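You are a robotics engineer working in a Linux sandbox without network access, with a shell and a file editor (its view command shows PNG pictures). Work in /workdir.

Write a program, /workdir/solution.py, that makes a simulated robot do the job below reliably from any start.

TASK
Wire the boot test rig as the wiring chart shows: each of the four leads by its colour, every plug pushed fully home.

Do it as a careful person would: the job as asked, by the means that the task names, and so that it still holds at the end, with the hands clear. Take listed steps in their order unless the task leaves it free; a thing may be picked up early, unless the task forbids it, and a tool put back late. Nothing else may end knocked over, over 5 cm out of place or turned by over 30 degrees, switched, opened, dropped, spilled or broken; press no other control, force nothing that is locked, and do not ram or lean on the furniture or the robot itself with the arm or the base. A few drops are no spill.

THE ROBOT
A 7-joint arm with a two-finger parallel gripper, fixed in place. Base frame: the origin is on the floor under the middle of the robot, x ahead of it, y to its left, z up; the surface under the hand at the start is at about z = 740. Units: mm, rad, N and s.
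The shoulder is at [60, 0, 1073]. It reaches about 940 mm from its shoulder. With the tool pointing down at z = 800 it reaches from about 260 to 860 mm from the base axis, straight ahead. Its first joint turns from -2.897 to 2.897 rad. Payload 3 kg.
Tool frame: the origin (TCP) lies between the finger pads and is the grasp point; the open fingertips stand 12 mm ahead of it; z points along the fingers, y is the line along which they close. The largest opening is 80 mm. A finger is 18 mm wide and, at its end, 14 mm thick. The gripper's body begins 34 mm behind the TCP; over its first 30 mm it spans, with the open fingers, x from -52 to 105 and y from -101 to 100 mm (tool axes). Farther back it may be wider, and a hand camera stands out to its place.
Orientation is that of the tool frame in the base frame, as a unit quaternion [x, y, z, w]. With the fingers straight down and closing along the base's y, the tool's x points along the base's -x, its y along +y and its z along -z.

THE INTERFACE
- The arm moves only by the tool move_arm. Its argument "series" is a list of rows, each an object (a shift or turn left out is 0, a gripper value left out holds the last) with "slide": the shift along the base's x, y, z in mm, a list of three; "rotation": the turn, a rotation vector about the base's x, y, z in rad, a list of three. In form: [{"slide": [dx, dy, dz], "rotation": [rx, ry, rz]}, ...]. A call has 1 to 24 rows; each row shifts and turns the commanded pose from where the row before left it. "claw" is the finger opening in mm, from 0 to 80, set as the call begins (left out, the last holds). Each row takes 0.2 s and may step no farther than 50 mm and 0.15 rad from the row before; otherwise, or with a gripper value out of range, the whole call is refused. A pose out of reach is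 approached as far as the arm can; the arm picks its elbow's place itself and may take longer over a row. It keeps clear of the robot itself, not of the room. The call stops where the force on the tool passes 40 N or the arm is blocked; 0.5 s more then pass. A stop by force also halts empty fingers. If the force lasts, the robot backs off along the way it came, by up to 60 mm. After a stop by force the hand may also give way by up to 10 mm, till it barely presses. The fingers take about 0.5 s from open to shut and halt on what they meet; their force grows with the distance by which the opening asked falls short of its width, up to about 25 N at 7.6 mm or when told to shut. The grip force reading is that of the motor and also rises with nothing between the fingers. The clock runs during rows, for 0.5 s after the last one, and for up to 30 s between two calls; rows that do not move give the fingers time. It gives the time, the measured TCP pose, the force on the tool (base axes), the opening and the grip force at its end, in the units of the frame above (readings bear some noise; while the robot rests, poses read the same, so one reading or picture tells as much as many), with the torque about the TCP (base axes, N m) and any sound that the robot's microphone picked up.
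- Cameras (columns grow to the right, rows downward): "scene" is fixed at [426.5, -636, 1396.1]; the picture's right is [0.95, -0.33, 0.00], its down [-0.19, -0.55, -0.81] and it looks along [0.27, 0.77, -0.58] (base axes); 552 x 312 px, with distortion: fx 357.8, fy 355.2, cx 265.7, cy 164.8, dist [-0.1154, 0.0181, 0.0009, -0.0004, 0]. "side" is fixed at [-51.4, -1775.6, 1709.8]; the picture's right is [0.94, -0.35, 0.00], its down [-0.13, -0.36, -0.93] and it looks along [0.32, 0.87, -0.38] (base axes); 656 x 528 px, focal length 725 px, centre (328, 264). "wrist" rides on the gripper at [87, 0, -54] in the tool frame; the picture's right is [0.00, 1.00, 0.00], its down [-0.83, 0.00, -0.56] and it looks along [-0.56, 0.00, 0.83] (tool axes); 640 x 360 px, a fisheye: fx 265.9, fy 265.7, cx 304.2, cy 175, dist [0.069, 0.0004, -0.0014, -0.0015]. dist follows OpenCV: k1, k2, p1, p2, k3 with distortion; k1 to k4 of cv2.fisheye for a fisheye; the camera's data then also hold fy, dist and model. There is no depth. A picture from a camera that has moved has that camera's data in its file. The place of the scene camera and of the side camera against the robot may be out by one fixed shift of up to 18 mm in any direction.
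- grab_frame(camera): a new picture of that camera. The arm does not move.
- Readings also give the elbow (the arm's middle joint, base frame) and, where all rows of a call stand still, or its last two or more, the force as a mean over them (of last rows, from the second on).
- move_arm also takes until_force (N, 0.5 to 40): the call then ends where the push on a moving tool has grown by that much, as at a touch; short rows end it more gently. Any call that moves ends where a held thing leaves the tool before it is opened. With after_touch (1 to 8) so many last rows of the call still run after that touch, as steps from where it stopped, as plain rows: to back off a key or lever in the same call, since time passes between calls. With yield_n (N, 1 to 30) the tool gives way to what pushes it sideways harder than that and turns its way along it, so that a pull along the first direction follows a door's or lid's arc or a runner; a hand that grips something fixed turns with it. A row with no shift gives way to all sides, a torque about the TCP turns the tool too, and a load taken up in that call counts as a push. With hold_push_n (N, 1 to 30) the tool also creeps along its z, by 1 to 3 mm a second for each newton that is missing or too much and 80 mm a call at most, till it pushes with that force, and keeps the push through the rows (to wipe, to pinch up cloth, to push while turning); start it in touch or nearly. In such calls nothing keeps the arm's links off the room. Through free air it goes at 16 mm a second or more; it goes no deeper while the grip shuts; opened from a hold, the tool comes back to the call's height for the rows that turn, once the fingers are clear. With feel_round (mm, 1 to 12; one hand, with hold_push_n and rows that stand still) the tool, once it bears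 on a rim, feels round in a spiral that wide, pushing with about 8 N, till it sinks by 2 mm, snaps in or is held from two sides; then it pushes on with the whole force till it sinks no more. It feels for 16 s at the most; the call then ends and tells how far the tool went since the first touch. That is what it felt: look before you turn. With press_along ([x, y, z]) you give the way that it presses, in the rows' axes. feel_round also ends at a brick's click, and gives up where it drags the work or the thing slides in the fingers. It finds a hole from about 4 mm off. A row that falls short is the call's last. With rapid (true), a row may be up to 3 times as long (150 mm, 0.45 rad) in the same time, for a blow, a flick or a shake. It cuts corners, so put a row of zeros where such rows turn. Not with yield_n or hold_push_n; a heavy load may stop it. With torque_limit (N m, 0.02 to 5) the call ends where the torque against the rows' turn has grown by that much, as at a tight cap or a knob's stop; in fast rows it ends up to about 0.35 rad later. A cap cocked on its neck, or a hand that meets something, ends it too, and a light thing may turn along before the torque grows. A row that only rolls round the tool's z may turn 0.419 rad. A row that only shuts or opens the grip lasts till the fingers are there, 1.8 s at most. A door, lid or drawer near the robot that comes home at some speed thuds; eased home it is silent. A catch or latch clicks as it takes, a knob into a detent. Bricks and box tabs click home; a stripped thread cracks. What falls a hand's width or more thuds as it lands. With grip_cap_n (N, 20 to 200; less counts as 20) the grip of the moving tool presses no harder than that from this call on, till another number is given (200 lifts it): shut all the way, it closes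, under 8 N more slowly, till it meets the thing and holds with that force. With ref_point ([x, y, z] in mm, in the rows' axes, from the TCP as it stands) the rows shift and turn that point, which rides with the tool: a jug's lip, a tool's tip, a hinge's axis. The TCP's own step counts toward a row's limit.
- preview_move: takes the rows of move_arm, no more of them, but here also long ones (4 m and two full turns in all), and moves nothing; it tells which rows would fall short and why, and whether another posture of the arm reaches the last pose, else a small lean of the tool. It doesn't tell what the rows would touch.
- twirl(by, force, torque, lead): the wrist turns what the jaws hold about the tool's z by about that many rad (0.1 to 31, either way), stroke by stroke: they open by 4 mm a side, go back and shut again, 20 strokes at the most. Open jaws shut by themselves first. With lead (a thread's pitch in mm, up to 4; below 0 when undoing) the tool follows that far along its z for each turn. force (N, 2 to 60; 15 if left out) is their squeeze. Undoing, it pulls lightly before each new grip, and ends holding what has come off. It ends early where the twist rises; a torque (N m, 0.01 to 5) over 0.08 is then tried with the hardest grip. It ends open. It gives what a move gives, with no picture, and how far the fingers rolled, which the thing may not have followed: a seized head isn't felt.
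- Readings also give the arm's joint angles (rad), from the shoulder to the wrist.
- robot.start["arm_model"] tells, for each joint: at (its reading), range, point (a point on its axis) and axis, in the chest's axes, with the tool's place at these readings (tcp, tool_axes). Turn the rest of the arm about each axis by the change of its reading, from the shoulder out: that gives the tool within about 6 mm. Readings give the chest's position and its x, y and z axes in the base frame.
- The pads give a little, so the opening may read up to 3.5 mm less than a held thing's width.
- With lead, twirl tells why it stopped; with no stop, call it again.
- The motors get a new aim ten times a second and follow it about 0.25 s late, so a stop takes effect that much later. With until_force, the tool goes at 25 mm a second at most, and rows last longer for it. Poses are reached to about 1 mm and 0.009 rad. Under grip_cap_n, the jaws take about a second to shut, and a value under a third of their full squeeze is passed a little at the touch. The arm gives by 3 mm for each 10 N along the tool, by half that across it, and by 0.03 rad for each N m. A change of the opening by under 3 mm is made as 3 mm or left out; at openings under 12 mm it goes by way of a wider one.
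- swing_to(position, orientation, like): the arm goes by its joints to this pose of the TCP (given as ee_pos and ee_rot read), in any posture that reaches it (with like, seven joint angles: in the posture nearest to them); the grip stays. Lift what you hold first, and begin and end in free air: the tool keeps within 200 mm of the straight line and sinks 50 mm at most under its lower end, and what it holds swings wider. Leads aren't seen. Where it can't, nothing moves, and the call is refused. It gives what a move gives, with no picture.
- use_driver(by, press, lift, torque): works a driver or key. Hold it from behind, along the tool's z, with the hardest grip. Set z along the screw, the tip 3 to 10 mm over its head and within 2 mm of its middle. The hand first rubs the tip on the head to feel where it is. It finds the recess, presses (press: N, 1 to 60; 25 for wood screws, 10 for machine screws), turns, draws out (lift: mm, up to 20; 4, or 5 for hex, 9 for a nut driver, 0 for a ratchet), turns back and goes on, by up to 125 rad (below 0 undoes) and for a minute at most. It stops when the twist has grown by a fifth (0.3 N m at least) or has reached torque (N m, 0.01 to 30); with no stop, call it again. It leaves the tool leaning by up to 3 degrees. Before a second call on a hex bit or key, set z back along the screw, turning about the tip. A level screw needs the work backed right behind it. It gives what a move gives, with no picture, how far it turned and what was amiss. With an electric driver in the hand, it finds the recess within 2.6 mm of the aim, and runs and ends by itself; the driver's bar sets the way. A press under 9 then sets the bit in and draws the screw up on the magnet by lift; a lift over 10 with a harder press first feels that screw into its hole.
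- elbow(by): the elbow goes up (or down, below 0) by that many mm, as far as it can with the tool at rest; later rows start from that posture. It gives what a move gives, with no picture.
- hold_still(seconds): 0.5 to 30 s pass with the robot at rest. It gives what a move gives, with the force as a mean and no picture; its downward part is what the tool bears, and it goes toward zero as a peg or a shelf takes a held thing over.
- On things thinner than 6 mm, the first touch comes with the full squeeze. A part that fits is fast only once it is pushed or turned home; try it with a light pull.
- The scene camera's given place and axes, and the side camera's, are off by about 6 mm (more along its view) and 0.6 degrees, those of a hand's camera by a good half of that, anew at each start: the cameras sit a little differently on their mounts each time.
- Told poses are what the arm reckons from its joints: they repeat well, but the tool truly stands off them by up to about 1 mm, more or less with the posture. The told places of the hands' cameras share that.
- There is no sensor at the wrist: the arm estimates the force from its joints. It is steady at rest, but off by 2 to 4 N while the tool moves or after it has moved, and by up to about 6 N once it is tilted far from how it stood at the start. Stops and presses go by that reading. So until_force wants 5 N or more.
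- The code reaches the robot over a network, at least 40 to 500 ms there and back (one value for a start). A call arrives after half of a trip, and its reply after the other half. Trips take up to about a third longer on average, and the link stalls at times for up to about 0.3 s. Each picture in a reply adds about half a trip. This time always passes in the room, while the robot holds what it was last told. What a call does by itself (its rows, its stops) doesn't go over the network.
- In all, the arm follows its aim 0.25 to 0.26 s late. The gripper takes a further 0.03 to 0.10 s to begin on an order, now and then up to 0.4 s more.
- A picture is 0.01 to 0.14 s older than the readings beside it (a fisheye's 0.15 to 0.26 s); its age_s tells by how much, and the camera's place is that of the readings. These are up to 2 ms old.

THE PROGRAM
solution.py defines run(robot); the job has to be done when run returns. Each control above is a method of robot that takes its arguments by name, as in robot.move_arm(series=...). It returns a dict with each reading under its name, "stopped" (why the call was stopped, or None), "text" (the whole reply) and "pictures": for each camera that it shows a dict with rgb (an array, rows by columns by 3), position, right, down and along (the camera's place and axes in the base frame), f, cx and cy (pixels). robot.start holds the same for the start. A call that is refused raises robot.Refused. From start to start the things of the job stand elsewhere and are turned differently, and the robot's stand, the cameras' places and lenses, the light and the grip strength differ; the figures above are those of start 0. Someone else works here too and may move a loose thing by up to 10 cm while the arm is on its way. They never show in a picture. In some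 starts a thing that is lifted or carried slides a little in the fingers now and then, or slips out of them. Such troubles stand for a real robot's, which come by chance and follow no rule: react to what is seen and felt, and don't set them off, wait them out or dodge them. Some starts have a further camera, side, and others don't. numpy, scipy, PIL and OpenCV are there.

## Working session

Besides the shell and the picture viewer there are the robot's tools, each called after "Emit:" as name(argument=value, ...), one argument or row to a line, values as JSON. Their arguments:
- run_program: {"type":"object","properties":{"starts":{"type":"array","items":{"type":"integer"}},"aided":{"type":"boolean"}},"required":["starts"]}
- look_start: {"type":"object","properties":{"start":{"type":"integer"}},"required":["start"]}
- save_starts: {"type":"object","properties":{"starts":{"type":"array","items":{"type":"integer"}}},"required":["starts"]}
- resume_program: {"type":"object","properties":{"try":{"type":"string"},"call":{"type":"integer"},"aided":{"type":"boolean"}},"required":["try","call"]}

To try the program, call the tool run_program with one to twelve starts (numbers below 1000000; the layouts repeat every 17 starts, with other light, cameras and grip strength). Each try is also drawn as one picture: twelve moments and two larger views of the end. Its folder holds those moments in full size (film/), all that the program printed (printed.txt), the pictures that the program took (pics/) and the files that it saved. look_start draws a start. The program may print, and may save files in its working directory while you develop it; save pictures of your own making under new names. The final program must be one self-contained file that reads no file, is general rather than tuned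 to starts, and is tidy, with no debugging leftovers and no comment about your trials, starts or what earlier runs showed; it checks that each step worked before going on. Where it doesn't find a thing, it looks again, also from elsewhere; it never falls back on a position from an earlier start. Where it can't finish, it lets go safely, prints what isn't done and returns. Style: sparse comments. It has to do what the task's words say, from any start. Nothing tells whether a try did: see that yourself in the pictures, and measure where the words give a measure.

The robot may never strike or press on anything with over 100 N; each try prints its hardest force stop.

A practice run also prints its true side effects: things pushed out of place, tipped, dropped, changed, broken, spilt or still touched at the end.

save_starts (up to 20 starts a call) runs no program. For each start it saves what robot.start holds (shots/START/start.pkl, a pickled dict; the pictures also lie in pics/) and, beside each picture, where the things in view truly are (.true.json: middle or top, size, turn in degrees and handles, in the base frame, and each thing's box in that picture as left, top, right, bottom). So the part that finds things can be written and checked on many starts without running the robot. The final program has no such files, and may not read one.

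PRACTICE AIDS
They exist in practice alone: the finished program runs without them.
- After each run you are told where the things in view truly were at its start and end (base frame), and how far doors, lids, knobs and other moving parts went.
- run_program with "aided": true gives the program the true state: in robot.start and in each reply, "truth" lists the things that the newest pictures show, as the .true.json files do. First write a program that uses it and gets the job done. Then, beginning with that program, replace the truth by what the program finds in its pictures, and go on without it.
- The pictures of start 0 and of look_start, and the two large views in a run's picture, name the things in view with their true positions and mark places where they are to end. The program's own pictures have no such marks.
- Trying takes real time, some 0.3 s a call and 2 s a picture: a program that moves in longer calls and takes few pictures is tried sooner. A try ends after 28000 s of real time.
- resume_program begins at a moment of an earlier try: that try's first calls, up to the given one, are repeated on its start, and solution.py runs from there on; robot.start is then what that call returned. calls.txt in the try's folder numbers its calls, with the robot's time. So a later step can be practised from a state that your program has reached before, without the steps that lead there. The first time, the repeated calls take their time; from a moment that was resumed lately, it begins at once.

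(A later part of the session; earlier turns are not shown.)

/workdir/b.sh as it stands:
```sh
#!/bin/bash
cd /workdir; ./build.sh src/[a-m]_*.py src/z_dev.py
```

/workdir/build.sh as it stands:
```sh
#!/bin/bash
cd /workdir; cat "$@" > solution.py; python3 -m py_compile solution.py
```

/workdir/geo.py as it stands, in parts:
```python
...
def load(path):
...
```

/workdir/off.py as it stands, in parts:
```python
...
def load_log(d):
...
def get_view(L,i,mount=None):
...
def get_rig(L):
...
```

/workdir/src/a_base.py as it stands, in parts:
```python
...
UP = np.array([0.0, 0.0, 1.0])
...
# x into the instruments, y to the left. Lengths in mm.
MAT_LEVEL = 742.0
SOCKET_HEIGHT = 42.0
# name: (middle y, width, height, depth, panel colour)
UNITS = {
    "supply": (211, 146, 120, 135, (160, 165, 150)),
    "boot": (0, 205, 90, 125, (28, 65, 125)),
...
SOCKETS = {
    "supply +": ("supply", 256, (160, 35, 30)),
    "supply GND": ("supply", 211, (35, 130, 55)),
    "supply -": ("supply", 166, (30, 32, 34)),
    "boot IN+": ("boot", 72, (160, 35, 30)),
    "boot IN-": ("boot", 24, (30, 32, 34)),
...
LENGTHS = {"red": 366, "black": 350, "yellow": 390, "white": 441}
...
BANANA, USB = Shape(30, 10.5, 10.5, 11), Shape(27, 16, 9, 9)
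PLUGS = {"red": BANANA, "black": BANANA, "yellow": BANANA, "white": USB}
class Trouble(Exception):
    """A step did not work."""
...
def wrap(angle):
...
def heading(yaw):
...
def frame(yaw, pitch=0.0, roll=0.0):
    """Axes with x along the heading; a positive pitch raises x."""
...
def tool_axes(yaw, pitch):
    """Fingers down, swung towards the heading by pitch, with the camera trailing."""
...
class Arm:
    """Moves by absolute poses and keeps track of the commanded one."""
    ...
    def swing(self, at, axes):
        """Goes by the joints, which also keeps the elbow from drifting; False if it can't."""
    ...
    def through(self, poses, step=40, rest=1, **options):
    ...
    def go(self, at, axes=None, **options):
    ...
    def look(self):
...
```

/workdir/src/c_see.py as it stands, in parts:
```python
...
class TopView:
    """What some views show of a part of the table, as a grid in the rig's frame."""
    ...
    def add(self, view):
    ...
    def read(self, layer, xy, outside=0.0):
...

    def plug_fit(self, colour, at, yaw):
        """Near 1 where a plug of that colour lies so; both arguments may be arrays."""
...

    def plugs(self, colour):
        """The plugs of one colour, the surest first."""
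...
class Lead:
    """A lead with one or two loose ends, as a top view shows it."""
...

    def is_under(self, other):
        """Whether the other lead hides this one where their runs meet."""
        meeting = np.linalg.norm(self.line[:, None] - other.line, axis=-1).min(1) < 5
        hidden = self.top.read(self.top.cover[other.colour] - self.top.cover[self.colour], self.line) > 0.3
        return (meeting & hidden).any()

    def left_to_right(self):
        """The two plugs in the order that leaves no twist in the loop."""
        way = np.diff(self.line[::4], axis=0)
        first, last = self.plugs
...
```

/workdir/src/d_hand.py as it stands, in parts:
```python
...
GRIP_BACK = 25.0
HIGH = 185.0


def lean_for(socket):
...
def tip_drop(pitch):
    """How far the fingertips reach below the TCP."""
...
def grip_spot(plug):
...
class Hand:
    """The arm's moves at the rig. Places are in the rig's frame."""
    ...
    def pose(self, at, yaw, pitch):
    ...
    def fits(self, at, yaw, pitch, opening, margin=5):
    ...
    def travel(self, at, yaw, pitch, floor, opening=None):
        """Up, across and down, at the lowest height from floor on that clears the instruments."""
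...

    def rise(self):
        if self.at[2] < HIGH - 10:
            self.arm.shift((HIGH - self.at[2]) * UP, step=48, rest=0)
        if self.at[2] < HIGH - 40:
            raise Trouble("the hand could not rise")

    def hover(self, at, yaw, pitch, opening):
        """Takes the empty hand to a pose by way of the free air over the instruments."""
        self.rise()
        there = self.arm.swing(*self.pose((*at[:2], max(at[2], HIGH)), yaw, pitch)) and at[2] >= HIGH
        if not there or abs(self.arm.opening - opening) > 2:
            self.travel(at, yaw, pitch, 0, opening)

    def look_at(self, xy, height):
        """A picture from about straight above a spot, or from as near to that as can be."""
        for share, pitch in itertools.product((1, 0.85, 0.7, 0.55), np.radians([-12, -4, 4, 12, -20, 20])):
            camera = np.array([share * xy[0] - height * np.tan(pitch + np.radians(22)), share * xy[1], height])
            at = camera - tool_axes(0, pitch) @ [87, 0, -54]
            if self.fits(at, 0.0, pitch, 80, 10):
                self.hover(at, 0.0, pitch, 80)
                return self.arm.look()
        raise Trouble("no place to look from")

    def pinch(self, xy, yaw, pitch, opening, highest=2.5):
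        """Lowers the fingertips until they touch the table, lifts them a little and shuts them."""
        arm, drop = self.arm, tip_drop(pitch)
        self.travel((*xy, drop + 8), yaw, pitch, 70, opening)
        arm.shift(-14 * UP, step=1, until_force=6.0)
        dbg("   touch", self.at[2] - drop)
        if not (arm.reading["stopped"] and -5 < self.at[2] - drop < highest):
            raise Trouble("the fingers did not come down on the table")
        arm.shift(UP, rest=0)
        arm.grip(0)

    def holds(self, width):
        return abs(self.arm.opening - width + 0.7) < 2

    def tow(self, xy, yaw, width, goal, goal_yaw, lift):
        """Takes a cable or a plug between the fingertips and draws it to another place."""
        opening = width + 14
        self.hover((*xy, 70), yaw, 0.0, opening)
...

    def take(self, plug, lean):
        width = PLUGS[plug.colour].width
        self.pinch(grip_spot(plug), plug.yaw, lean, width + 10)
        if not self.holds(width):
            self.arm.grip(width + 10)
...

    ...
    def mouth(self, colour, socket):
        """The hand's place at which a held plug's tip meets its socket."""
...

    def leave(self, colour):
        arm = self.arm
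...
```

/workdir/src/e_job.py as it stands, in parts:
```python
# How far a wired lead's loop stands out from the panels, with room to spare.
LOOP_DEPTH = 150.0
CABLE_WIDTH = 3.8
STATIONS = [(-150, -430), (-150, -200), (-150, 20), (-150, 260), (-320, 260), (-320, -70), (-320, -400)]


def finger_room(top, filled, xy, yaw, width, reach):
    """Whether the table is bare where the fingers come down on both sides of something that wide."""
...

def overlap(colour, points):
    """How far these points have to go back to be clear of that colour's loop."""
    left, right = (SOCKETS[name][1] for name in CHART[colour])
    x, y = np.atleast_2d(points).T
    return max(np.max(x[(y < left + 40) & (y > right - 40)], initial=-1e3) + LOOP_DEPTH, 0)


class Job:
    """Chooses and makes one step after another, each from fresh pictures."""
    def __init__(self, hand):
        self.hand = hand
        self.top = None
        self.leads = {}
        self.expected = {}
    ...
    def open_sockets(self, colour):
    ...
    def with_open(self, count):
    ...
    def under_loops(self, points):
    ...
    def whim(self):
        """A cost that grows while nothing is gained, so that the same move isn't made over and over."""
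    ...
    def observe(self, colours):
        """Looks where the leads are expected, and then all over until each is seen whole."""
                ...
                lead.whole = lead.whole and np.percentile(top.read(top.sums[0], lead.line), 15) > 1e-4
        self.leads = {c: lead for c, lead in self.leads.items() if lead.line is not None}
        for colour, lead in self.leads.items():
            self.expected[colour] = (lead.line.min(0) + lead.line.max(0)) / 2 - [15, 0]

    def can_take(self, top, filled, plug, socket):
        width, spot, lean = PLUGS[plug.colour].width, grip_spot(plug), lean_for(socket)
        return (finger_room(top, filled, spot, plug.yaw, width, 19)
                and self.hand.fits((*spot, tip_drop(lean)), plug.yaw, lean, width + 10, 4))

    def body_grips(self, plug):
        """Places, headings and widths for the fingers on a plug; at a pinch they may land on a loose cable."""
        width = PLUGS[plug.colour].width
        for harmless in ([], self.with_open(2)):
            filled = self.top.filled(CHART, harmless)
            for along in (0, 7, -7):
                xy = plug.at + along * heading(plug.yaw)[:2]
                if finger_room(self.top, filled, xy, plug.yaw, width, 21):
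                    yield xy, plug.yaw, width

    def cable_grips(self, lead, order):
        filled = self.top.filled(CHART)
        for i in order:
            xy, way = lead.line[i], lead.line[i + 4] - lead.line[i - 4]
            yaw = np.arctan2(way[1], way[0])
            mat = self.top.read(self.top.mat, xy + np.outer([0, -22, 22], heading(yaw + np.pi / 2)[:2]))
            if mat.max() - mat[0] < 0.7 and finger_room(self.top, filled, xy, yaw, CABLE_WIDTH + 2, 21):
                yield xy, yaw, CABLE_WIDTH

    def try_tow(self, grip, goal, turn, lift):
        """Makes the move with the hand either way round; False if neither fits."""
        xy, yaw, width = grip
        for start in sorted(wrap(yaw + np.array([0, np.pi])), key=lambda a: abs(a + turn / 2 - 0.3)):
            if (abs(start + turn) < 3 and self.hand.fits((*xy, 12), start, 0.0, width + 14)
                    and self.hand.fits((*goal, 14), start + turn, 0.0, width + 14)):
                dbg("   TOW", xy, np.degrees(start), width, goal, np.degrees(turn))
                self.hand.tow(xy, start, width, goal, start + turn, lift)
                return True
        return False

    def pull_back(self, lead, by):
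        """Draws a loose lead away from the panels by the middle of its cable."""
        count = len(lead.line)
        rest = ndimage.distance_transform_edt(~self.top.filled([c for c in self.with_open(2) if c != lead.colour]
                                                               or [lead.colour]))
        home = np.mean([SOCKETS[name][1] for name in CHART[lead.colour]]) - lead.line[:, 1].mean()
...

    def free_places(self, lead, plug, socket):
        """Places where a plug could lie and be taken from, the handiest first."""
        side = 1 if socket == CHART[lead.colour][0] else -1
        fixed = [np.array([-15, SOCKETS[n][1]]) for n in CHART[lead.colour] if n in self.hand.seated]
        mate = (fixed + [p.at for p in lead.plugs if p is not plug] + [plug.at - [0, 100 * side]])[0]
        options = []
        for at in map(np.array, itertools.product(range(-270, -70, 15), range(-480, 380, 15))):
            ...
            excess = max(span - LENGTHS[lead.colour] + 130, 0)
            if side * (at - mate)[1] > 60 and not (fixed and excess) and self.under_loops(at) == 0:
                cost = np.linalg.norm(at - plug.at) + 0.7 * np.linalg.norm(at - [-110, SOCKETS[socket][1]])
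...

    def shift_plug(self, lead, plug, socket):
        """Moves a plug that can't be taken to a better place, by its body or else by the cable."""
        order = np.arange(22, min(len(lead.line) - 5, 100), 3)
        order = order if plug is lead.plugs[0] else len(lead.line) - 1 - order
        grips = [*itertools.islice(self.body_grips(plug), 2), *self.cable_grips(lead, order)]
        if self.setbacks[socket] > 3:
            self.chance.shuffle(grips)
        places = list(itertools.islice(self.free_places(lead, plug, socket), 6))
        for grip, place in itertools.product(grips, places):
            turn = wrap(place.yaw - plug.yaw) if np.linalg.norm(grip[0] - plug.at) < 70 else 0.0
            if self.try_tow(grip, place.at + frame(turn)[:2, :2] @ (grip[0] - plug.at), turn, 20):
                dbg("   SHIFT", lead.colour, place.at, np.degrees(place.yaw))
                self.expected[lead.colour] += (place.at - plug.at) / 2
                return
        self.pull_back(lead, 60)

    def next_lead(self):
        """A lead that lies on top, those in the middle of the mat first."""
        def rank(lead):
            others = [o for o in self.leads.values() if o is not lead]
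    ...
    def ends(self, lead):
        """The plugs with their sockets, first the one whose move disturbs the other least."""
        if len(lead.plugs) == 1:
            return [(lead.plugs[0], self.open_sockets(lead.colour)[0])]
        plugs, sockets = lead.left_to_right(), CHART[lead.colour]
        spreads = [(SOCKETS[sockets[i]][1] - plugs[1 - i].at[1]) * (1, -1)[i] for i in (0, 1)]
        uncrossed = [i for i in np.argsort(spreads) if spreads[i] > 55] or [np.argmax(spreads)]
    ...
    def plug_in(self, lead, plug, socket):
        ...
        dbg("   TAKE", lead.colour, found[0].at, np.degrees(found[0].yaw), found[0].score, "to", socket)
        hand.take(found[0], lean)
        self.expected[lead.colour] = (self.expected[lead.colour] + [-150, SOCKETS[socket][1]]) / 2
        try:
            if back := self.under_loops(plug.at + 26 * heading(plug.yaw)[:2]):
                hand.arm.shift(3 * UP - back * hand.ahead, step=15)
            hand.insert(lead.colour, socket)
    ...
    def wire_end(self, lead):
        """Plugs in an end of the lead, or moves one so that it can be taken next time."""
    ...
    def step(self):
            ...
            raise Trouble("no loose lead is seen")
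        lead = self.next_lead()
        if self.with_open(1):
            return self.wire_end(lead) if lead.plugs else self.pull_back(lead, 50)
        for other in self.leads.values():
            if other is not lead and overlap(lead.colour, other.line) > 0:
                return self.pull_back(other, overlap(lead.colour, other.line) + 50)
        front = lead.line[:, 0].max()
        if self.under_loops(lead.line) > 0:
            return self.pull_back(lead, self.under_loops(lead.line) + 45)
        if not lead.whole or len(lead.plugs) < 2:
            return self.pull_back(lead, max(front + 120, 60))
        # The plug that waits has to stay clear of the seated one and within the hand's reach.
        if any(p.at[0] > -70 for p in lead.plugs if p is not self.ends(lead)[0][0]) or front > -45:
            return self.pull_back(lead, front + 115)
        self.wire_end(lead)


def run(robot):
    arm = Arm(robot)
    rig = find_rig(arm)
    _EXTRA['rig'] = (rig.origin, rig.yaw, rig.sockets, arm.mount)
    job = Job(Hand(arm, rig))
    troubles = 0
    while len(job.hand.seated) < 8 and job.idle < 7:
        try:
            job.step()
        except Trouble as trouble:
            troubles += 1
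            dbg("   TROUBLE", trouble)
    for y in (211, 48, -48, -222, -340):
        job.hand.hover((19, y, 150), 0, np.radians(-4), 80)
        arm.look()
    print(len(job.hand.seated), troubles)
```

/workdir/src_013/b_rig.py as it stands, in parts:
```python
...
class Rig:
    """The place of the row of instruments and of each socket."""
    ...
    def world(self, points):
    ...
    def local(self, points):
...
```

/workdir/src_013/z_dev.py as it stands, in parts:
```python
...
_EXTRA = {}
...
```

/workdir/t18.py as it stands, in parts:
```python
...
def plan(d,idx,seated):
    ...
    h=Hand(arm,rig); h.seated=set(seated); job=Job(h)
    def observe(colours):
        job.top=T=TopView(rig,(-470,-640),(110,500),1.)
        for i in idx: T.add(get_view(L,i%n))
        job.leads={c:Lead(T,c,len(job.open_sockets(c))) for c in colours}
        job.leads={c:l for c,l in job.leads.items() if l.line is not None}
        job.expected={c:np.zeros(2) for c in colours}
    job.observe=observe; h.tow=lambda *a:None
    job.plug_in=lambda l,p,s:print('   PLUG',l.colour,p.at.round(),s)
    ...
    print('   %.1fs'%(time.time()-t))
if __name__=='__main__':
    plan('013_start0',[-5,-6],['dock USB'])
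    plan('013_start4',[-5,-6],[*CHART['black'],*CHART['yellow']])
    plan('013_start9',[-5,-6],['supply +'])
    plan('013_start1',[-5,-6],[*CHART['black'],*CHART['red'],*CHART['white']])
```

View /workdir/v/tv.png

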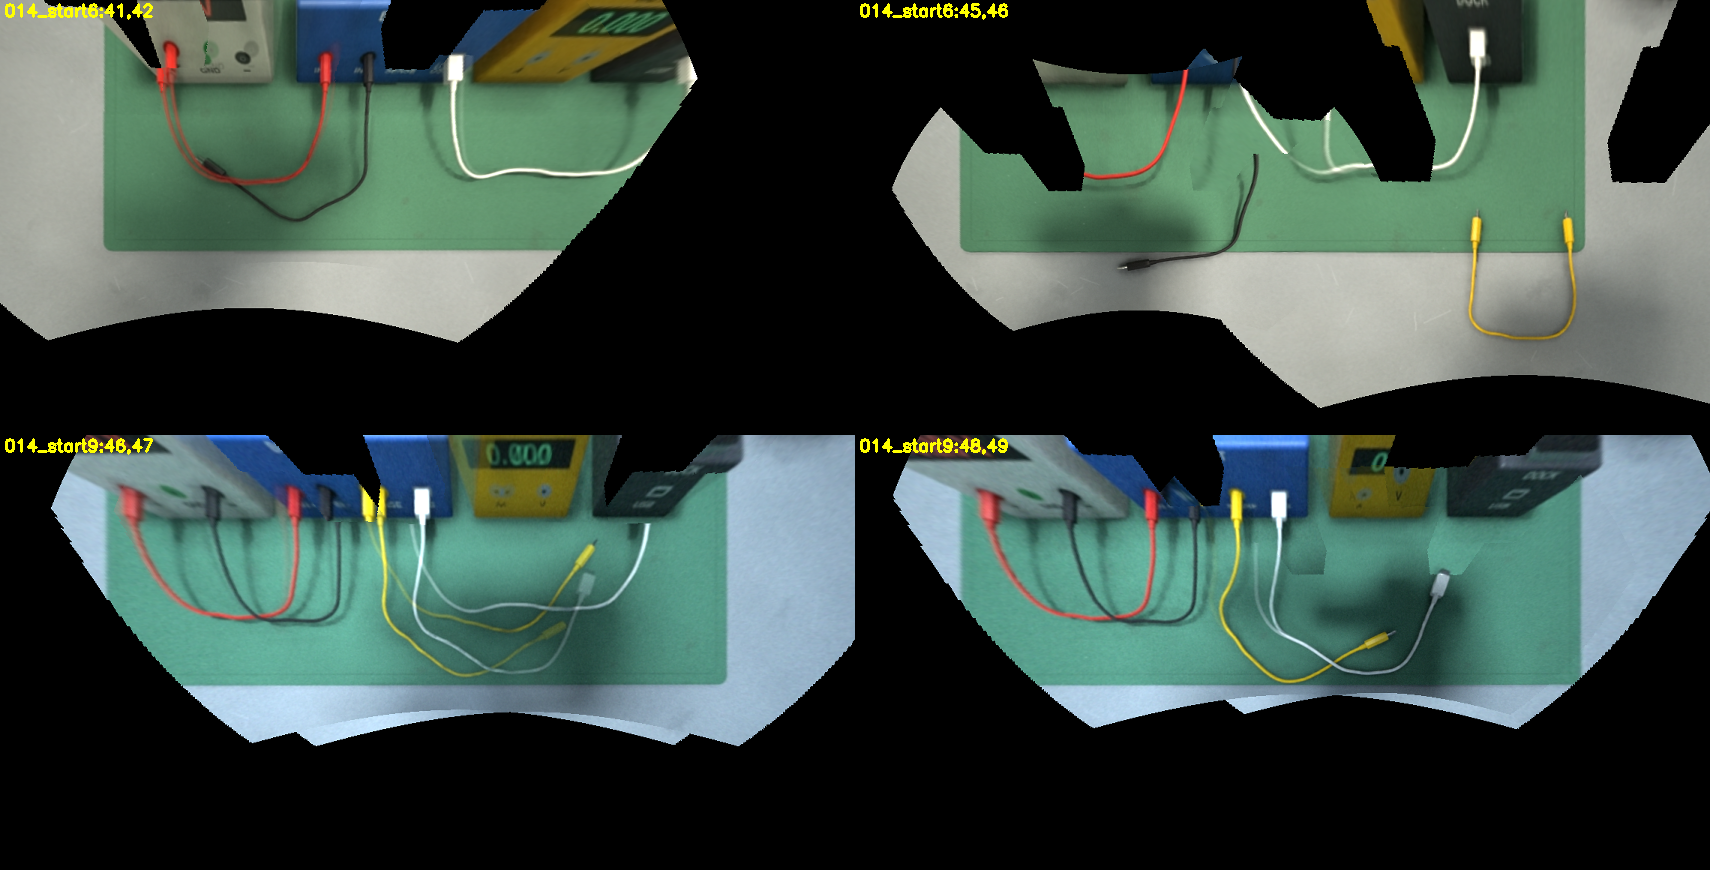

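```bash
cd /workdir && cp -r src src_014 && python3 - <<'E'
def sub(f,a,b):
    s=open(f).read(); assert s.count(a)==1,(f,a,s.count(a)); open(f,'w').write(s.replace(a,b))
def between(f,a,b,new):
    s=open(f).read(); i=s.index(a); j=s.index(b,i) if b else len(s); open(f,'w').write(s[:i]+new+s[j:])
sub('src/a_base.py','MAT_LEVEL = 742.0\n','MAT_LEVEL, MAT_THICKNESS = 742.0, 2.0\n')
f='src/c_see.py'
sub(f,'''    def plug_fit(self''','''    def floor(self, xy, yaw, reach):
        """The height of the mat or the table: under a spot, and under the fingers on either side of it."""
        spots = np.array([[(u, side * reach) for u in (-9, 0, 9)] for side in (0, 1, -1)]) @ frame(yaw)[:2, :2].T + xy
        return np.where(self.read(self.mat, spots).max(1) > 0.5, 0.0, -MAT_THICKNESS)

    def plug_fit(self''')
between(f,'    def is_under','    def left_to_right','''    def is_under(self, other):
        """Whether the other lead hides this one where their runs meet."""
        meeting = np.linalg.norm(self.line[:, None] - other.line, axis=-1).min(1) < 5
        return (meeting & self.hidden_by(other.colour)).any()

    def hidden_by(self, colour):
        return self.top.read(self.top.cover[colour] - self.top.cover[self.colour], self.line) > 0.3

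''')
s=open(f).read().rstrip('\n')+'''


def stands_out(view, rig, colour, socket):
    """How far the plug in a socket is from home, by the step at its rear; None if there is none."""
    y, step = rig.local(rig.sockets[socket])[1], 0.5
    top = TopView(rig, (-110, y - 50), (0, y + 50), step, SOCKET_HEIGHT).add(view)
    x = np.arange(-50, -16, step)
    spots = np.stack(np.meshgrid(x, y + np.arange(-13, 13, step), indexing="ij"), -1)
    width = np.convolve(top.read(top.cover[colour], spots).sum(1) * step, np.ones(8) / 8, "valid")
    rear = (width[8:] - width[:-8]).argmax() + 8
    dbg("   GAP", socket, SEATED_REAR - x[rear], width[rear], width[rear - 8])
    if 0.7 < width[rear] / PLUGS[colour].width < 1.4 and width[rear - 8] < 0.8 * width[rear]:
        return SEATED_REAR - x[rear]
    return None
'''
open(f,'w').write(s)
sub('src/a_base.py','SOCKET_HEIGHT = 42.0\n','SOCKET_HEIGHT = 42.0\n# Where the body of a plug that is home ends.\nSEATED_REAR = -28.0\n')
f='src/d_hand.py'
sub(f,'HIGH = 185.0\n','''# The height of free air over the instruments, and how far back the arm still reaches it.
HIGH, NEAR = 185.0, -290.0

# A hold on a lead with the fingers straight down; tether is how far it may get from a seated end.
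Grip = namedtuple("Grip", "xy yaw width opening floor tether")
''')
between(f,'    def rise','    def take','''    def rise(self):
        x, y, z = self.at
        if z < HIGH - 10:
            stops = [(x, y, max(z, 75)), (max(x, NEAR), y, HIGH)]
            self.arm.through([(self.rig.world(stop), None) for stop in stops], step=48, rest=0)
        if self.at[2] < 70:
            raise Trouble("the hand could not rise")

    def hover(self, at, yaw, pitch, opening):
        """Takes the empty hand to a pose by way of the free air over the instruments."""
        arm, over = self.arm, (max(at[0], NEAR), at[1], max(at[2], HIGH))
        self.rise()
        if self.at[2] > HIGH - 25:
            arm.swing(*self.pose(over, yaw, pitch))
        goal, axes = self.pose(at, yaw, pitch)
        if not (np.allclose(arm.aim_at, goal) and np.allclose(arm.aim, axes) and abs(arm.opening - opening) < 2):
            self.travel(at, yaw, pitch, 70, opening)

    def look_from(self, places):
        """A picture from the first of these camera places, each with its pitch, that can be reached."""
        for camera, pitch in places:
            at = np.array(camera) - tool_axes(0, pitch) @ [87, 0, -54]
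            if self.fits(at, 0.0, pitch, 80, 10):
                self.hover(at, 0.0, pitch, 80)
                return self.arm.look()
        raise Trouble("no place to look from")

    def look_at(self, xy, height):
        return self.look_from(((share * xy[0] - height * np.tan(pitch + np.radians(22)), share * xy[1], height), pitch)
                              for share in (1, 0.85, 0.7, 0.55) for pitch in np.radians([-12, -4, 4, 12, -20, 20]))

    def look_at_socket(self, socket):
        return self.look_from(((x, SOCKETS[socket][1] - aside, 205), pitch)
                              for x in (-65, -85) for aside in (0, 40, 80) for pitch in np.radians([-4, 4, 10]))

    def pinch(self, xy, yaw, pitch, opening, floor, step=2.5):
        """Lowers the fingertips to just over the floor, or over a step up to that high, and shuts them."""
        arm, level = self.arm, floor + tip_drop(pitch)
        self.travel((*xy, level + 9), yaw, pitch, 70, opening)
        arm.go(self.rig.world((*xy, level + 1.3)), step=1.3, until_force=6.0)
        dbg("   touch", self.at[2] - level, floor, arm.reading["stopped"] is not None)
        if self.at[2] - level > step + 0.5:
            raise Trouble("the fingers did not get down to the table")
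        if arm.reading["stopped"]:
            arm.shift(UP, rest=0)
        arm.grip(0)

    def holds(self, width):
        return abs(self.arm.opening - width + 0.7) < 2

    def tow(self, grip, yaw, goal, goal_yaw, lift):
        """Takes a cable or a plug between the fingertips and draws it to another place."""
        self.hover((*grip.xy, 70), yaw, 0.0, grip.opening)
        self.pinch(grip.xy, yaw, 0.0, grip.opening, grip.floor, 5)
        try:
            if not self.holds(grip.width):
                raise Trouble("the lead was missed")
            at, axes = self.pose((*goal, tip_drop(0) + 2), goal_yaw, 0.0)
            self.arm.through([(self.arm.aim_at + lift * UP, None), (at + lift * UP, axes), (at, None)], step=25)
        finally:
            self.arm.grip(grip.width + 14)

''')
sub(f,'''    def take(self, plug, lean):''','''    def take(self, plug, lean, floor):''')
sub(f,'lean, width + 10)\n        if not','lean, width + 10, floor)\n        if not')
sub(f,'''    def leave(self''','''    def press_home(self, colour, socket, gap):
        """Takes hold of the plug in a socket and pushes it once more; False if the fingers find none."""
        arm, shape, lean = self.arm, PLUGS[colour], lean_for(socket)
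        at = self.mouth(colour, socket) + [shape.pin - gap, 0, 0]
        self.hover(at + [-10, 0, 45], 0.0, lean, shape.width + 12)
        arm.through([(self.rig.world(at + 20 * UP), None), (self.rig.world(at), None)], step=10)
        arm.grip(0)
        found = self.holds(shape.width)
        if found:
            arm.shift(20 * self.ahead, step=1, until_force=27.0)
        self.leave(colour)
        return found

    def leave(self''')
f='src/e_job.py'
between(f,'def overlap','class Job','''def overlap(colour, points):
    """How far these points have to go back to be clear of that colour's loop."""
    left, right = (SOCKETS[name][1] for name in CHART[colour])
    x, y = np.atleast_2d(points).T
    return max(np.max(x[(y < left + 40) & (y > right - 40)], initial=-1e3) + LOOP_DEPTH, 0)


''')
sub(f,'LOOP_DEPTH = 150.0\n','LOOP_DEPTH = 150.0\n# Where the plugs of a loose lead wait so that they can\'t be dragged under a loop.\nPARKED = -205.0\n')
between(f,'    def can_take','    def free_places','''    def can_take(self, top, filled, plug, socket):
        width, spot, lean = PLUGS[plug.colour].width, grip_spot(plug), lean_for(socket)
        level = np.ptp(top.floor(spot, plug.yaw, width / 2 + 10)[1:]) == 0
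        return (level and finger_room(top, filled, spot, plug.yaw, width, 19)
                and self.hand.fits((*spot, tip_drop(lean)), plug.yaw, lean, width + 10, 4))

    def anchor(self, colour):
        """Where a lead's seated plug is, or None."""
        return next((np.array([-15, SOCKETS[name][1]]) for name in CHART[colour] if name in self.hand.seated), None)

    def body_grips(self, plug):
        """Holds on a plug; at a pinch the fingers may land on a loose cable."""
        width = PLUGS[plug.colour].width
        for harmless in ([], self.with_open(2)):
            filled = self.top.filled(CHART, harmless)
            for along in (0, 7, -7):
                xy = plug.at + along * heading(plug.yaw)[:2]
                if finger_room(self.top, filled, xy, plug.yaw, width, 21):
                    floor = self.top.floor(xy, plug.yaw, width / 2 + 18).max()
                    yield Grip(xy, plug.yaw, width, width + 14, floor, LENGTHS[plug.colour] - 40)

    def cable_grips(self, lead, order):
        filled, anchor, tether = self.top.filled(CHART), self.anchor(lead.colour), np.inf
        for i in order:
            xy, way = lead.line[i], lead.line[i + 4] - lead.line[i - 4]
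            yaw = np.arctan2(way[1], way[0])
            if anchor is not None:
                first, last = np.linalg.norm(lead.line[[0, -1]] - anchor, axis=1)
                tether = min(first + 2 * i, last + 2 * (len(lead.line) - i), LENGTHS[lead.colour] - 2 * i * len(lead.plugs)) - 35
            for opening in (32, 18):
                floors = self.top.floor(xy, yaw, opening / 2 + 13)
                if floors[0] == floors.max() and finger_room(self.top, filled, xy, yaw, 6, opening / 2 + 12):
                    yield Grip(xy, yaw, CABLE_WIDTH, opening, floors[0], tether)
                    break

    def try_tow(self, lead, grip, goal, turn, lift):
        """Makes the move, with the hand either way round; False if it can't be made safely."""
        anchor, path = self.anchor(lead.colour), np.linspace(grip.xy, goal, 40)
        if anchor is not None and np.linalg.norm(goal - anchor) > grip.tether:
            return False
        if self.top.read(self.hanging, path).any():
            if any(lead.hidden_by(colour).any() for colour in self.with_open(0)):
                return False
            lift = 50
        for start in sorted(wrap(grip.yaw + np.array([0, np.pi])), key=lambda a: abs(a + turn / 2 - 0.3)):
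            poses = itertools.product([(grip.xy, start), (goal, start + turn)], (12, 85))
            if abs(start + turn) < 3 and all(self.hand.fits((*xy, z), yaw, 0.0, grip.opening) for (xy, yaw), z in poses):
                dbg("   TOW", grip.xy, np.degrees(start), grip.width, grip.opening, goal, np.degrees(turn), lift)
                self.expected[lead.colour] += (goal - grip.xy) * (0.8 if anchor is None else 0.4)
                self.hand.tow(grip, start, goal, start + turn, lift)
                return True
        return False

    def pull_back(self, lead, to):
        """Draws a loose lead away from the panels by the middle of its cable, till all of it is that far back."""
        count, by = len(lead.line), max(lead.line[:, 0].max() - to, 40)
        room = ndimage.distance_transform_edt(~self.top.filled([c for c in CHART if c != lead.colour]))
        home = np.mean([SOCKETS[name][1] for name in CHART[lead.colour]]) - lead.line[:, 1].mean()

        def cost(shift):
            crowding = np.maximum(40 - self.top.read(room, lead.line[[0, -1]] + shift, 40), 0).sum()
            return 2 * (by + shift[0]) + crowding + 0.3 * abs(shift[1]) + 0.2 * abs(shift[1] - home) + self.whim()

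        order = sorted(range(22, count - 22, 3), key=lambda i: abs(i - count / 2) + self.whim() / 2)
        for grip in self.cable_grips(lead, order):
            back = min(by, 440 + grip.xy[0])
            shifts = [back * np.array([-a, b]) for a in (1, 0.8, 0.6) for b in (0, -0.25, 0.25, -0.5, 0.5)]
            if any(shift[0] < -20 and self.try_tow(lead, grip, grip.xy + shift, 0.0, 5)
                   for shift in sorted(shifts, key=cost)):
                dbg("   PULL", lead.colour, by)
                return True
        return False

''')
between(f,'        fixed = [np.array','        options = []','''        anchor = self.anchor(lead.colour)
        mate = next((p.at for p in lead.plugs if p is not plug), plug.at - [0, 100 * side]) if anchor is None else anchor
''')
sub(f,'not (fixed and excess)','(anchor is None or not excess)')
between(f,'    def shift_plug','    def next_lead','''    def shift_plug(self, lead, plug, socket):
        """Moves a plug that can't be taken to a better place, by its body or else by the cable."""
        order = np.arange(22, min(len(lead.line) - 5, 100), 3)
        order = order if plug is lead.plugs[0] else len(lead.line) - 1 - order
        grips = [*itertools.islice(self.body_grips(plug), 2), *self.cable_grips(lead, order)]
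        if self.setbacks[socket] > 3:
            grips = [grips[i] for i in self.chance.permutation(len(grips))]
        places = list(itertools.islice(self.free_places(lead, plug, socket), 6))
        for grip, place in itertools.product(grips, places):
            turn = wrap(place.yaw - plug.yaw) if np.linalg.norm(grip.xy - plug.at) < 70 else 0.0
            if self.try_tow(lead, grip, place.at + frame(turn)[:2, :2] @ (grip.xy - plug.at), turn, 20):
                return dbg("   SHIFT", lead.colour, place.at, np.degrees(place.yaw))
        # Failing that, the plug is fed back along its own cable, or towards the robot.
        for by, way, grip in itertools.product((60, 40, 25), (heading(plug.yaw)[:2], np.array([1, 0])), grips):
            if self.try_tow(lead, grip, grip.xy - by * way, 0.0, 3):
                return dbg("   FEED", lead.colour, by)
        raise Trouble(f"no room to move the {lead.colour} plug")

''')
sub(f,'''        self.leads = {c: lead for c, lead in self.leads.items() if lead.line is not None}
''','''        self.leads = {c: lead for c, lead in self.leads.items() if lead.line is not None}
        self.hanging = np.zeros_like(top.seen)
        for colour in self.with_open(0):
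            left, right = (SOCKETS[name][1] for name in CHART[colour])
            region = (top.xy[..., 0] > -LOOP_DEPTH) & (top.xy[..., 1] < left + 25) & (top.xy[..., 1] > right - 25)
            self.hanging |= ndimage.maximum_filter(top.filled([colour]), 25) | (region & ~top.seen)
''')
sub(f,'        self.top = None\n','        self.top = self.hanging = None\n')
sub(f,'hand.take(found[0], lean)','hand.take(found[0], lean, top.floor(grip_spot(found[0]), found[0].yaw, PLUGS[lead.colour].width / 2 + 17).max())')
sub(f,'''            if back := self.under_loops(plug.at + 26 * heading(plug.yaw)[:2]):
''','''            # A tip that lies under the edge of a loop is drawn clear before it is lifted.
            if 0 < (back := self.under_loops(plug.at + 26 * heading(plug.yaw)[:2])) < 45:
''')
between(f,'        lead = self.next_lead()\n        if self.with_open(1)',None,'''        lead = self.next_lead()
        if any(self.pull_back(*pull) for pull in self.pulls(lead)):
            return
        if not lead.plugs:
            raise Trouble(f"no plug of the {lead.colour} lead is seen")
        self.wire_end(lead)

    def pulls(self, lead):
        """The leads that should be drawn back before this one goes on, and how far."""
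        if self.anchor(lead.colour) is not None:
            if not lead.plugs:
                yield lead, 0
            return
        for other in self.leads.values():
            if other is not lead and overlap(lead.colour, other.line) > 0:
                yield other, PARKED
        if self.under_loops(lead.line) > 0:
            yield lead, PARKED
        if not lead.whole:
            yield lead, -120
            return
        # The plug that waits gets dragged towards its socket, and has to stay within the hand's reach.
        first, socket = self.ends(lead)[0]
        x, y = next(p.at for p in lead.plugs if p is not first)
        goal = next(SOCKETS[name][1] for name in CHART[lead.colour] if name != socket)
        if self.under_loops(np.linspace((x + 35, y), (x + 35, goal), 20)) > 0:
            yield lead, PARKED
        if x > -70 or first.at[0] > -45:
            yield lead, -115

    def inspect(self):
        """Looks at each seated plug; one in doubt is pressed again, and a socket found empty counts as open."""
        hand = self.hand
        for colour, socket in sorted(((c, s) for c in CHART for s in CHART[c] if s in hand.seated),
                                     key=lambda end: SOCKETS[end[1]][1]):
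            gap = stands_out(hand.look_at_socket(socket), hand.rig, colour, socket)
            if gap is None or gap > 2:
                dbg("   CHECK", socket, gap)
                if not hand.press_home(colour, socket, min(gap or 0, PLUGS[colour].pin)):
                    hand.seated.remove(socket)

    def work(self):
        """True once every plug is in and has been seen to be."""
        arm = self.hand.arm
        for _ in range(70):
            try:
                if arm.popped or not self.with_open(1) + self.with_open(2):
                    arm.popped = False
                    self.inspect()
                    if len(self.with_open(0)) == len(CHART) and not arm.popped:
                        return True
                elif self.idle > 9:
                    break
                else:
                    self.step()
            except Trouble as trouble:
                dbg("   TROUBLE", trouble)
        return False


def run(robot):
    arm = Arm(robot)
    rig = find_rig(arm)
    _EXTRA['rig'] = (rig.origin, rig.yaw, rig.sockets, arm.mount)
    job = Job(Hand(arm, rig))
    print(job.work(), len(job.hand.seated))
''')
sub(f,'''        if len(lead.plugs) == 1:
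            return [(lead.plugs[0], self.open_sockets(lead.colour)[0])]
''','''        if len(lead.plugs) == 1:
            leftmost = lead.plugs[0].at[1] > lead.line[-1, 1]
            return [(lead.plugs[0], self.open_sockets(lead.colour)[0 if leftmost else -1])]
''')
E
./b.sh; cat > t20.py <<'E'
from t9 import *
import off
def dbg(*a): print(*[np.round(x,1) if isinstance(x,(np.ndarray,float,np.floating)) else x for x in a])
off.dbg=dbg
class R: 
    start=pickle.load(open('shots/1/start.pkl','rb'))
    def grab_frame(s,camera): return s.start
arm=Arm(R())
for d in ('013_start1','013_start4'):
    L=load_log('runs/'+d); rig=get_rig(L); n=len(L['views'])
    for c in CHART:
        for s in CHART[c]:
            i=np.argmin(np.abs(np.array([211,24,-130,-280])-SOCKETS[s][1]))
            print(stands_out(get_view(L,n-4+i),rig,c,s))
for o in ((730,155),(730,255),(780,155),(780,255)):
    h=Hand(arm,Rig((*o,742),0)); h.hover=lambda at,y,p,o:print(at.round(),round(np.degrees(p)),end=' '); arm.look=lambda:None
    for s in ('supply +','supply -','boot IN+','dock USB'):
        try: h.look_at_socket(s)
        except Trouble as e: print(e)
    print()
E
python3 t20.py | paste -sd' ' | fold -w 200
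```

```text
   GAP supply + 3.5 11.2 7.4 3.5    GAP boot IN+ 3.0 11.1 7.3 3.0    GAP supply - 2.0 9.7 6.6 2.0    GAP boot IN- 2.0 9.1 6.0 2.0    GAP boot SENSE 13.5 0.0 0.0 None    GAP meter V 12.5 0.1 0.0 None  
  GAP boot USB 1.0 12.4 6.0 1.0    GAP dock USB 1.0 13.5 6.7 1.0    GAP supply + 11.5 0.0 0.0 None    GAP boot IN+ 18.0 0.0 0.0 None    GAP supply - 2.0 9.3 5.9 2.0    GAP boot IN- 2.0 8.9 5.2 2.0    
GAP boot SENSE 3.0 10.1 6.4 3.0    GAP meter V 1.5 9.1 6.0 1.5    GAP boot USB 9.0 0.2 0.1 None    GAP dock USB 13.5 0.0 0.0 None [ 26. 256. 157.] 4 [ 18. 166. 145.] -4 [ 18.  72. 145.] -4 [  18. -340
.  145.] -4  [ 30. 176. 167.] 10 [ 26. 166. 157.] 4 [ 18.  72. 145.] -4 [  18. -340.  145.] -4  [ 30. 176. 167.] 10 [ 26. 166. 157.] 4 [ 18.  72. 145.] -4 [  18. -340.  145.] -4  no place to look from
 [ 30.  86. 167.] 10 [ 26.  72. 157.] 4 [  18. -340.  145.] -4 
```

```bash
cd /workdir && python3 - <<'E'
def sub(f,a,b):
    s=open(f).read(); assert s.count(a)==1,(f,a,s.count(a)); open(f,'w').write(s.replace(a,b))
sub('src/d_hand.py','for x in (-65, -85) for aside in (0, 40, 80) for pitch in np.radians([-4, 4, 10]))','for x in (-65, -85, -110) for aside in (0, 45, 90) for pitch in np.radians([-4, 4, 10]))')
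sub('src/e_job.py','        if any(self.pull_back(*pull) for pull in self.pulls(lead)):','        if (self.idle < 6 or self.idle % 3 == 0) and any(self.pull_back(*pull) for pull in self.pulls(lead)):')
s=open('t18.py').read()
s=s.replace("        job.expected={c:np.zeros(2) for c in colours}\n","").replace('''    def observe(colours):
        job.top=T=TopView(rig,(-470,-640),(110,500),1.)
        for i in idx: T.add(get_view(L,i%n))
        job.leads={c:Lead(T,c,len(job.open_sockets(c))) for c in colours}
        job.leads={c:l for c,l in job.leads.items() if l.line is not None}
    job.observe=observe; h.tow=lambda *a:None
''','''    vs=itertools.cycle([get_view(L,i%n) for i in idx]); h.look_at=lambda *a:next(vs); h.tow=lambda *a:None
''')
s=s[:s.index("if __name__")]+'''if __name__=='__main__':
    plan('013_start0',[-5,-6],['dock USB'])
    plan('013_start4',[-5,-6],[*CHART['black'],*CHART['yellow']])
    plan('014_start6',[41],[*CHART['white'],*CHART['red'],'boot IN-'])
    plan('014_start9',[46,45],[*CHART['black'],*CHART['red'],*CHART['white'],'boot SENSE'])
    plan('014_start9',[47],[*CHART['black'],*CHART['red'],'boot USB','boot SENSE'])
    for n in (0,4,9,11): plan(dirs[n][5:],[7,8,9,10],[])
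'''
open('t18.py','w').write(s)
E
./b.sh; python3 t18.py | cut -c1-200; python3 -c "
from t9 import *
print(sorted(set(tuple((get_rig(load_log(d)).origin[:2]/5).round().astype(int)*5) for d in dirs)))"
```

```text
STATE t 0.0 1 {'w': ([(-250, -26, 106, 0.68)], 446, True)}
   TOW [-250.4  -26.4] 106.0 16 30 [-150.  -60.] -46.0 20
   SHIFT white [-150.  -60.] 60.0
   1.7s
STATE t 0.0 4 {'r': ([(-230, -68, -2, 0.77), (-209, 52, -7, 0.75)], 366, True), 'w': ([(-201, -57, -4, 0.81), (-246, -223, -1, 0.65)], 438, True)}
   PLUG white [-246. -223.] dock USB
   1.1s
STATE t 0.0 5 {'b': ([(-115, 212, 53, 0.46)], 314, True)}
   TOW [-157.8  156.3] 51.6 3.8 18 [-213.3  129.4] -6.3 20
   SHIFT black [-165.  180.] 46.6
   2.0s
STATE t 0.0 7 {'y': ([(-51, -281, -36, 0.64)], 140, True)}
TROUBLE no room to move the yellow plug
   1.8s
STATE t 0.0 6 {'y': ([(-150, -240, -60, 0.68)], 390, True), 'w': ([(-90, -283, -21, 0.67)], 446, True)}
   PLUG white [ -90. -283.] dock USB
   1.1s
STATE t 0.0 0 {'r': ([(-52, 62, -12, 0.62), (-85, -65, -15, 0.55)], 366, True), 'b': ([(-60, 228, 15, 0.69), (-33, 121, 13, 0.61)], 352, True), 'y': ([(-13, -404, -29, 0.63)], 332, False), 'w': ([(-15
   TOW [-206.5   33.1] 76.5 3.8 32 [-357.9  108.8] 0.0 5
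   PULL red 151.4
   7.2s
STATE t 0.0 0 {'r': ([(-60, 56, -5, 0.64), (-75, -75, -7, 0.58)], 368, True), 'b': ([(-48, 206, -30, 0.71), (-106, 113, -31, 0.66)], 348, True), 'y': ([(-30, -288, 20, 0.7), (-89, -150, 24, 0.66)], 38
   TOW [-208.6    5.1] 81.0 3.8 32 [-352.    76.8] 0.0 5
   PULL red 143.4
   4.8s
STATE t 0.0 0 {'r': ([(-59, 30, 14, 0.66), (-27, -97, 12, 0.65)], 368, True), 'b': ([(-97, 310, 13, 0.79), (-74, 202, 11, 0.72)], 348, True), 'y': ([(-23, -341, 35, 0.68), (65, -465, 32, 0.44)], 392, 
   TOW [-217.6  224. ] 101.4 3.8 32 [-345.3  224. ] 0.0 5
   PULL black 127.7
   6.1s
STATE t 0.0 0 {'r': ([(-121, -53, 3, 0.65), (-132, 78, 6, 0.65)], 364, True), 'b': ([(-112, 300, -25, 0.84), (-161, 201, -27, 0.72)], 346, True), 'y': ([(-101, -444, -14, 0.72), (-66, -297, -12, 0.66)
   PLUG red [-132.   78.] supply +
   5.4s
[(np.int64(730), np.int64(155)), (np.int64(730), np.int64(205)), (np.int64(730), np.int64(255)), (np.int64(780), np.int64(155))]
```

```bash
cd /workdir && python3 - <<'E'
def sub(f,a,b):
    s=open(f).read(); assert s.count(a)==1,(f,a,s.count(a)); open(f,'w').write(s.replace(a,b))
sub('src/e_job.py','''            if any(lead.hidden_by(colour).any() for colour in self.with_open(0)):
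                return False
            lift = 50
''','''            if not any(lead.hidden_by(colour).any() for colour in self.with_open(0)):
                lift = 50
            elif self.idle < 6:
                return False
''')
sub('src/e_job.py','itertools.product((60, 40, 25), (heading','itertools.product((60, 40, 25, 15), (heading')
E
./b.sh
```

```text
(no output)
```

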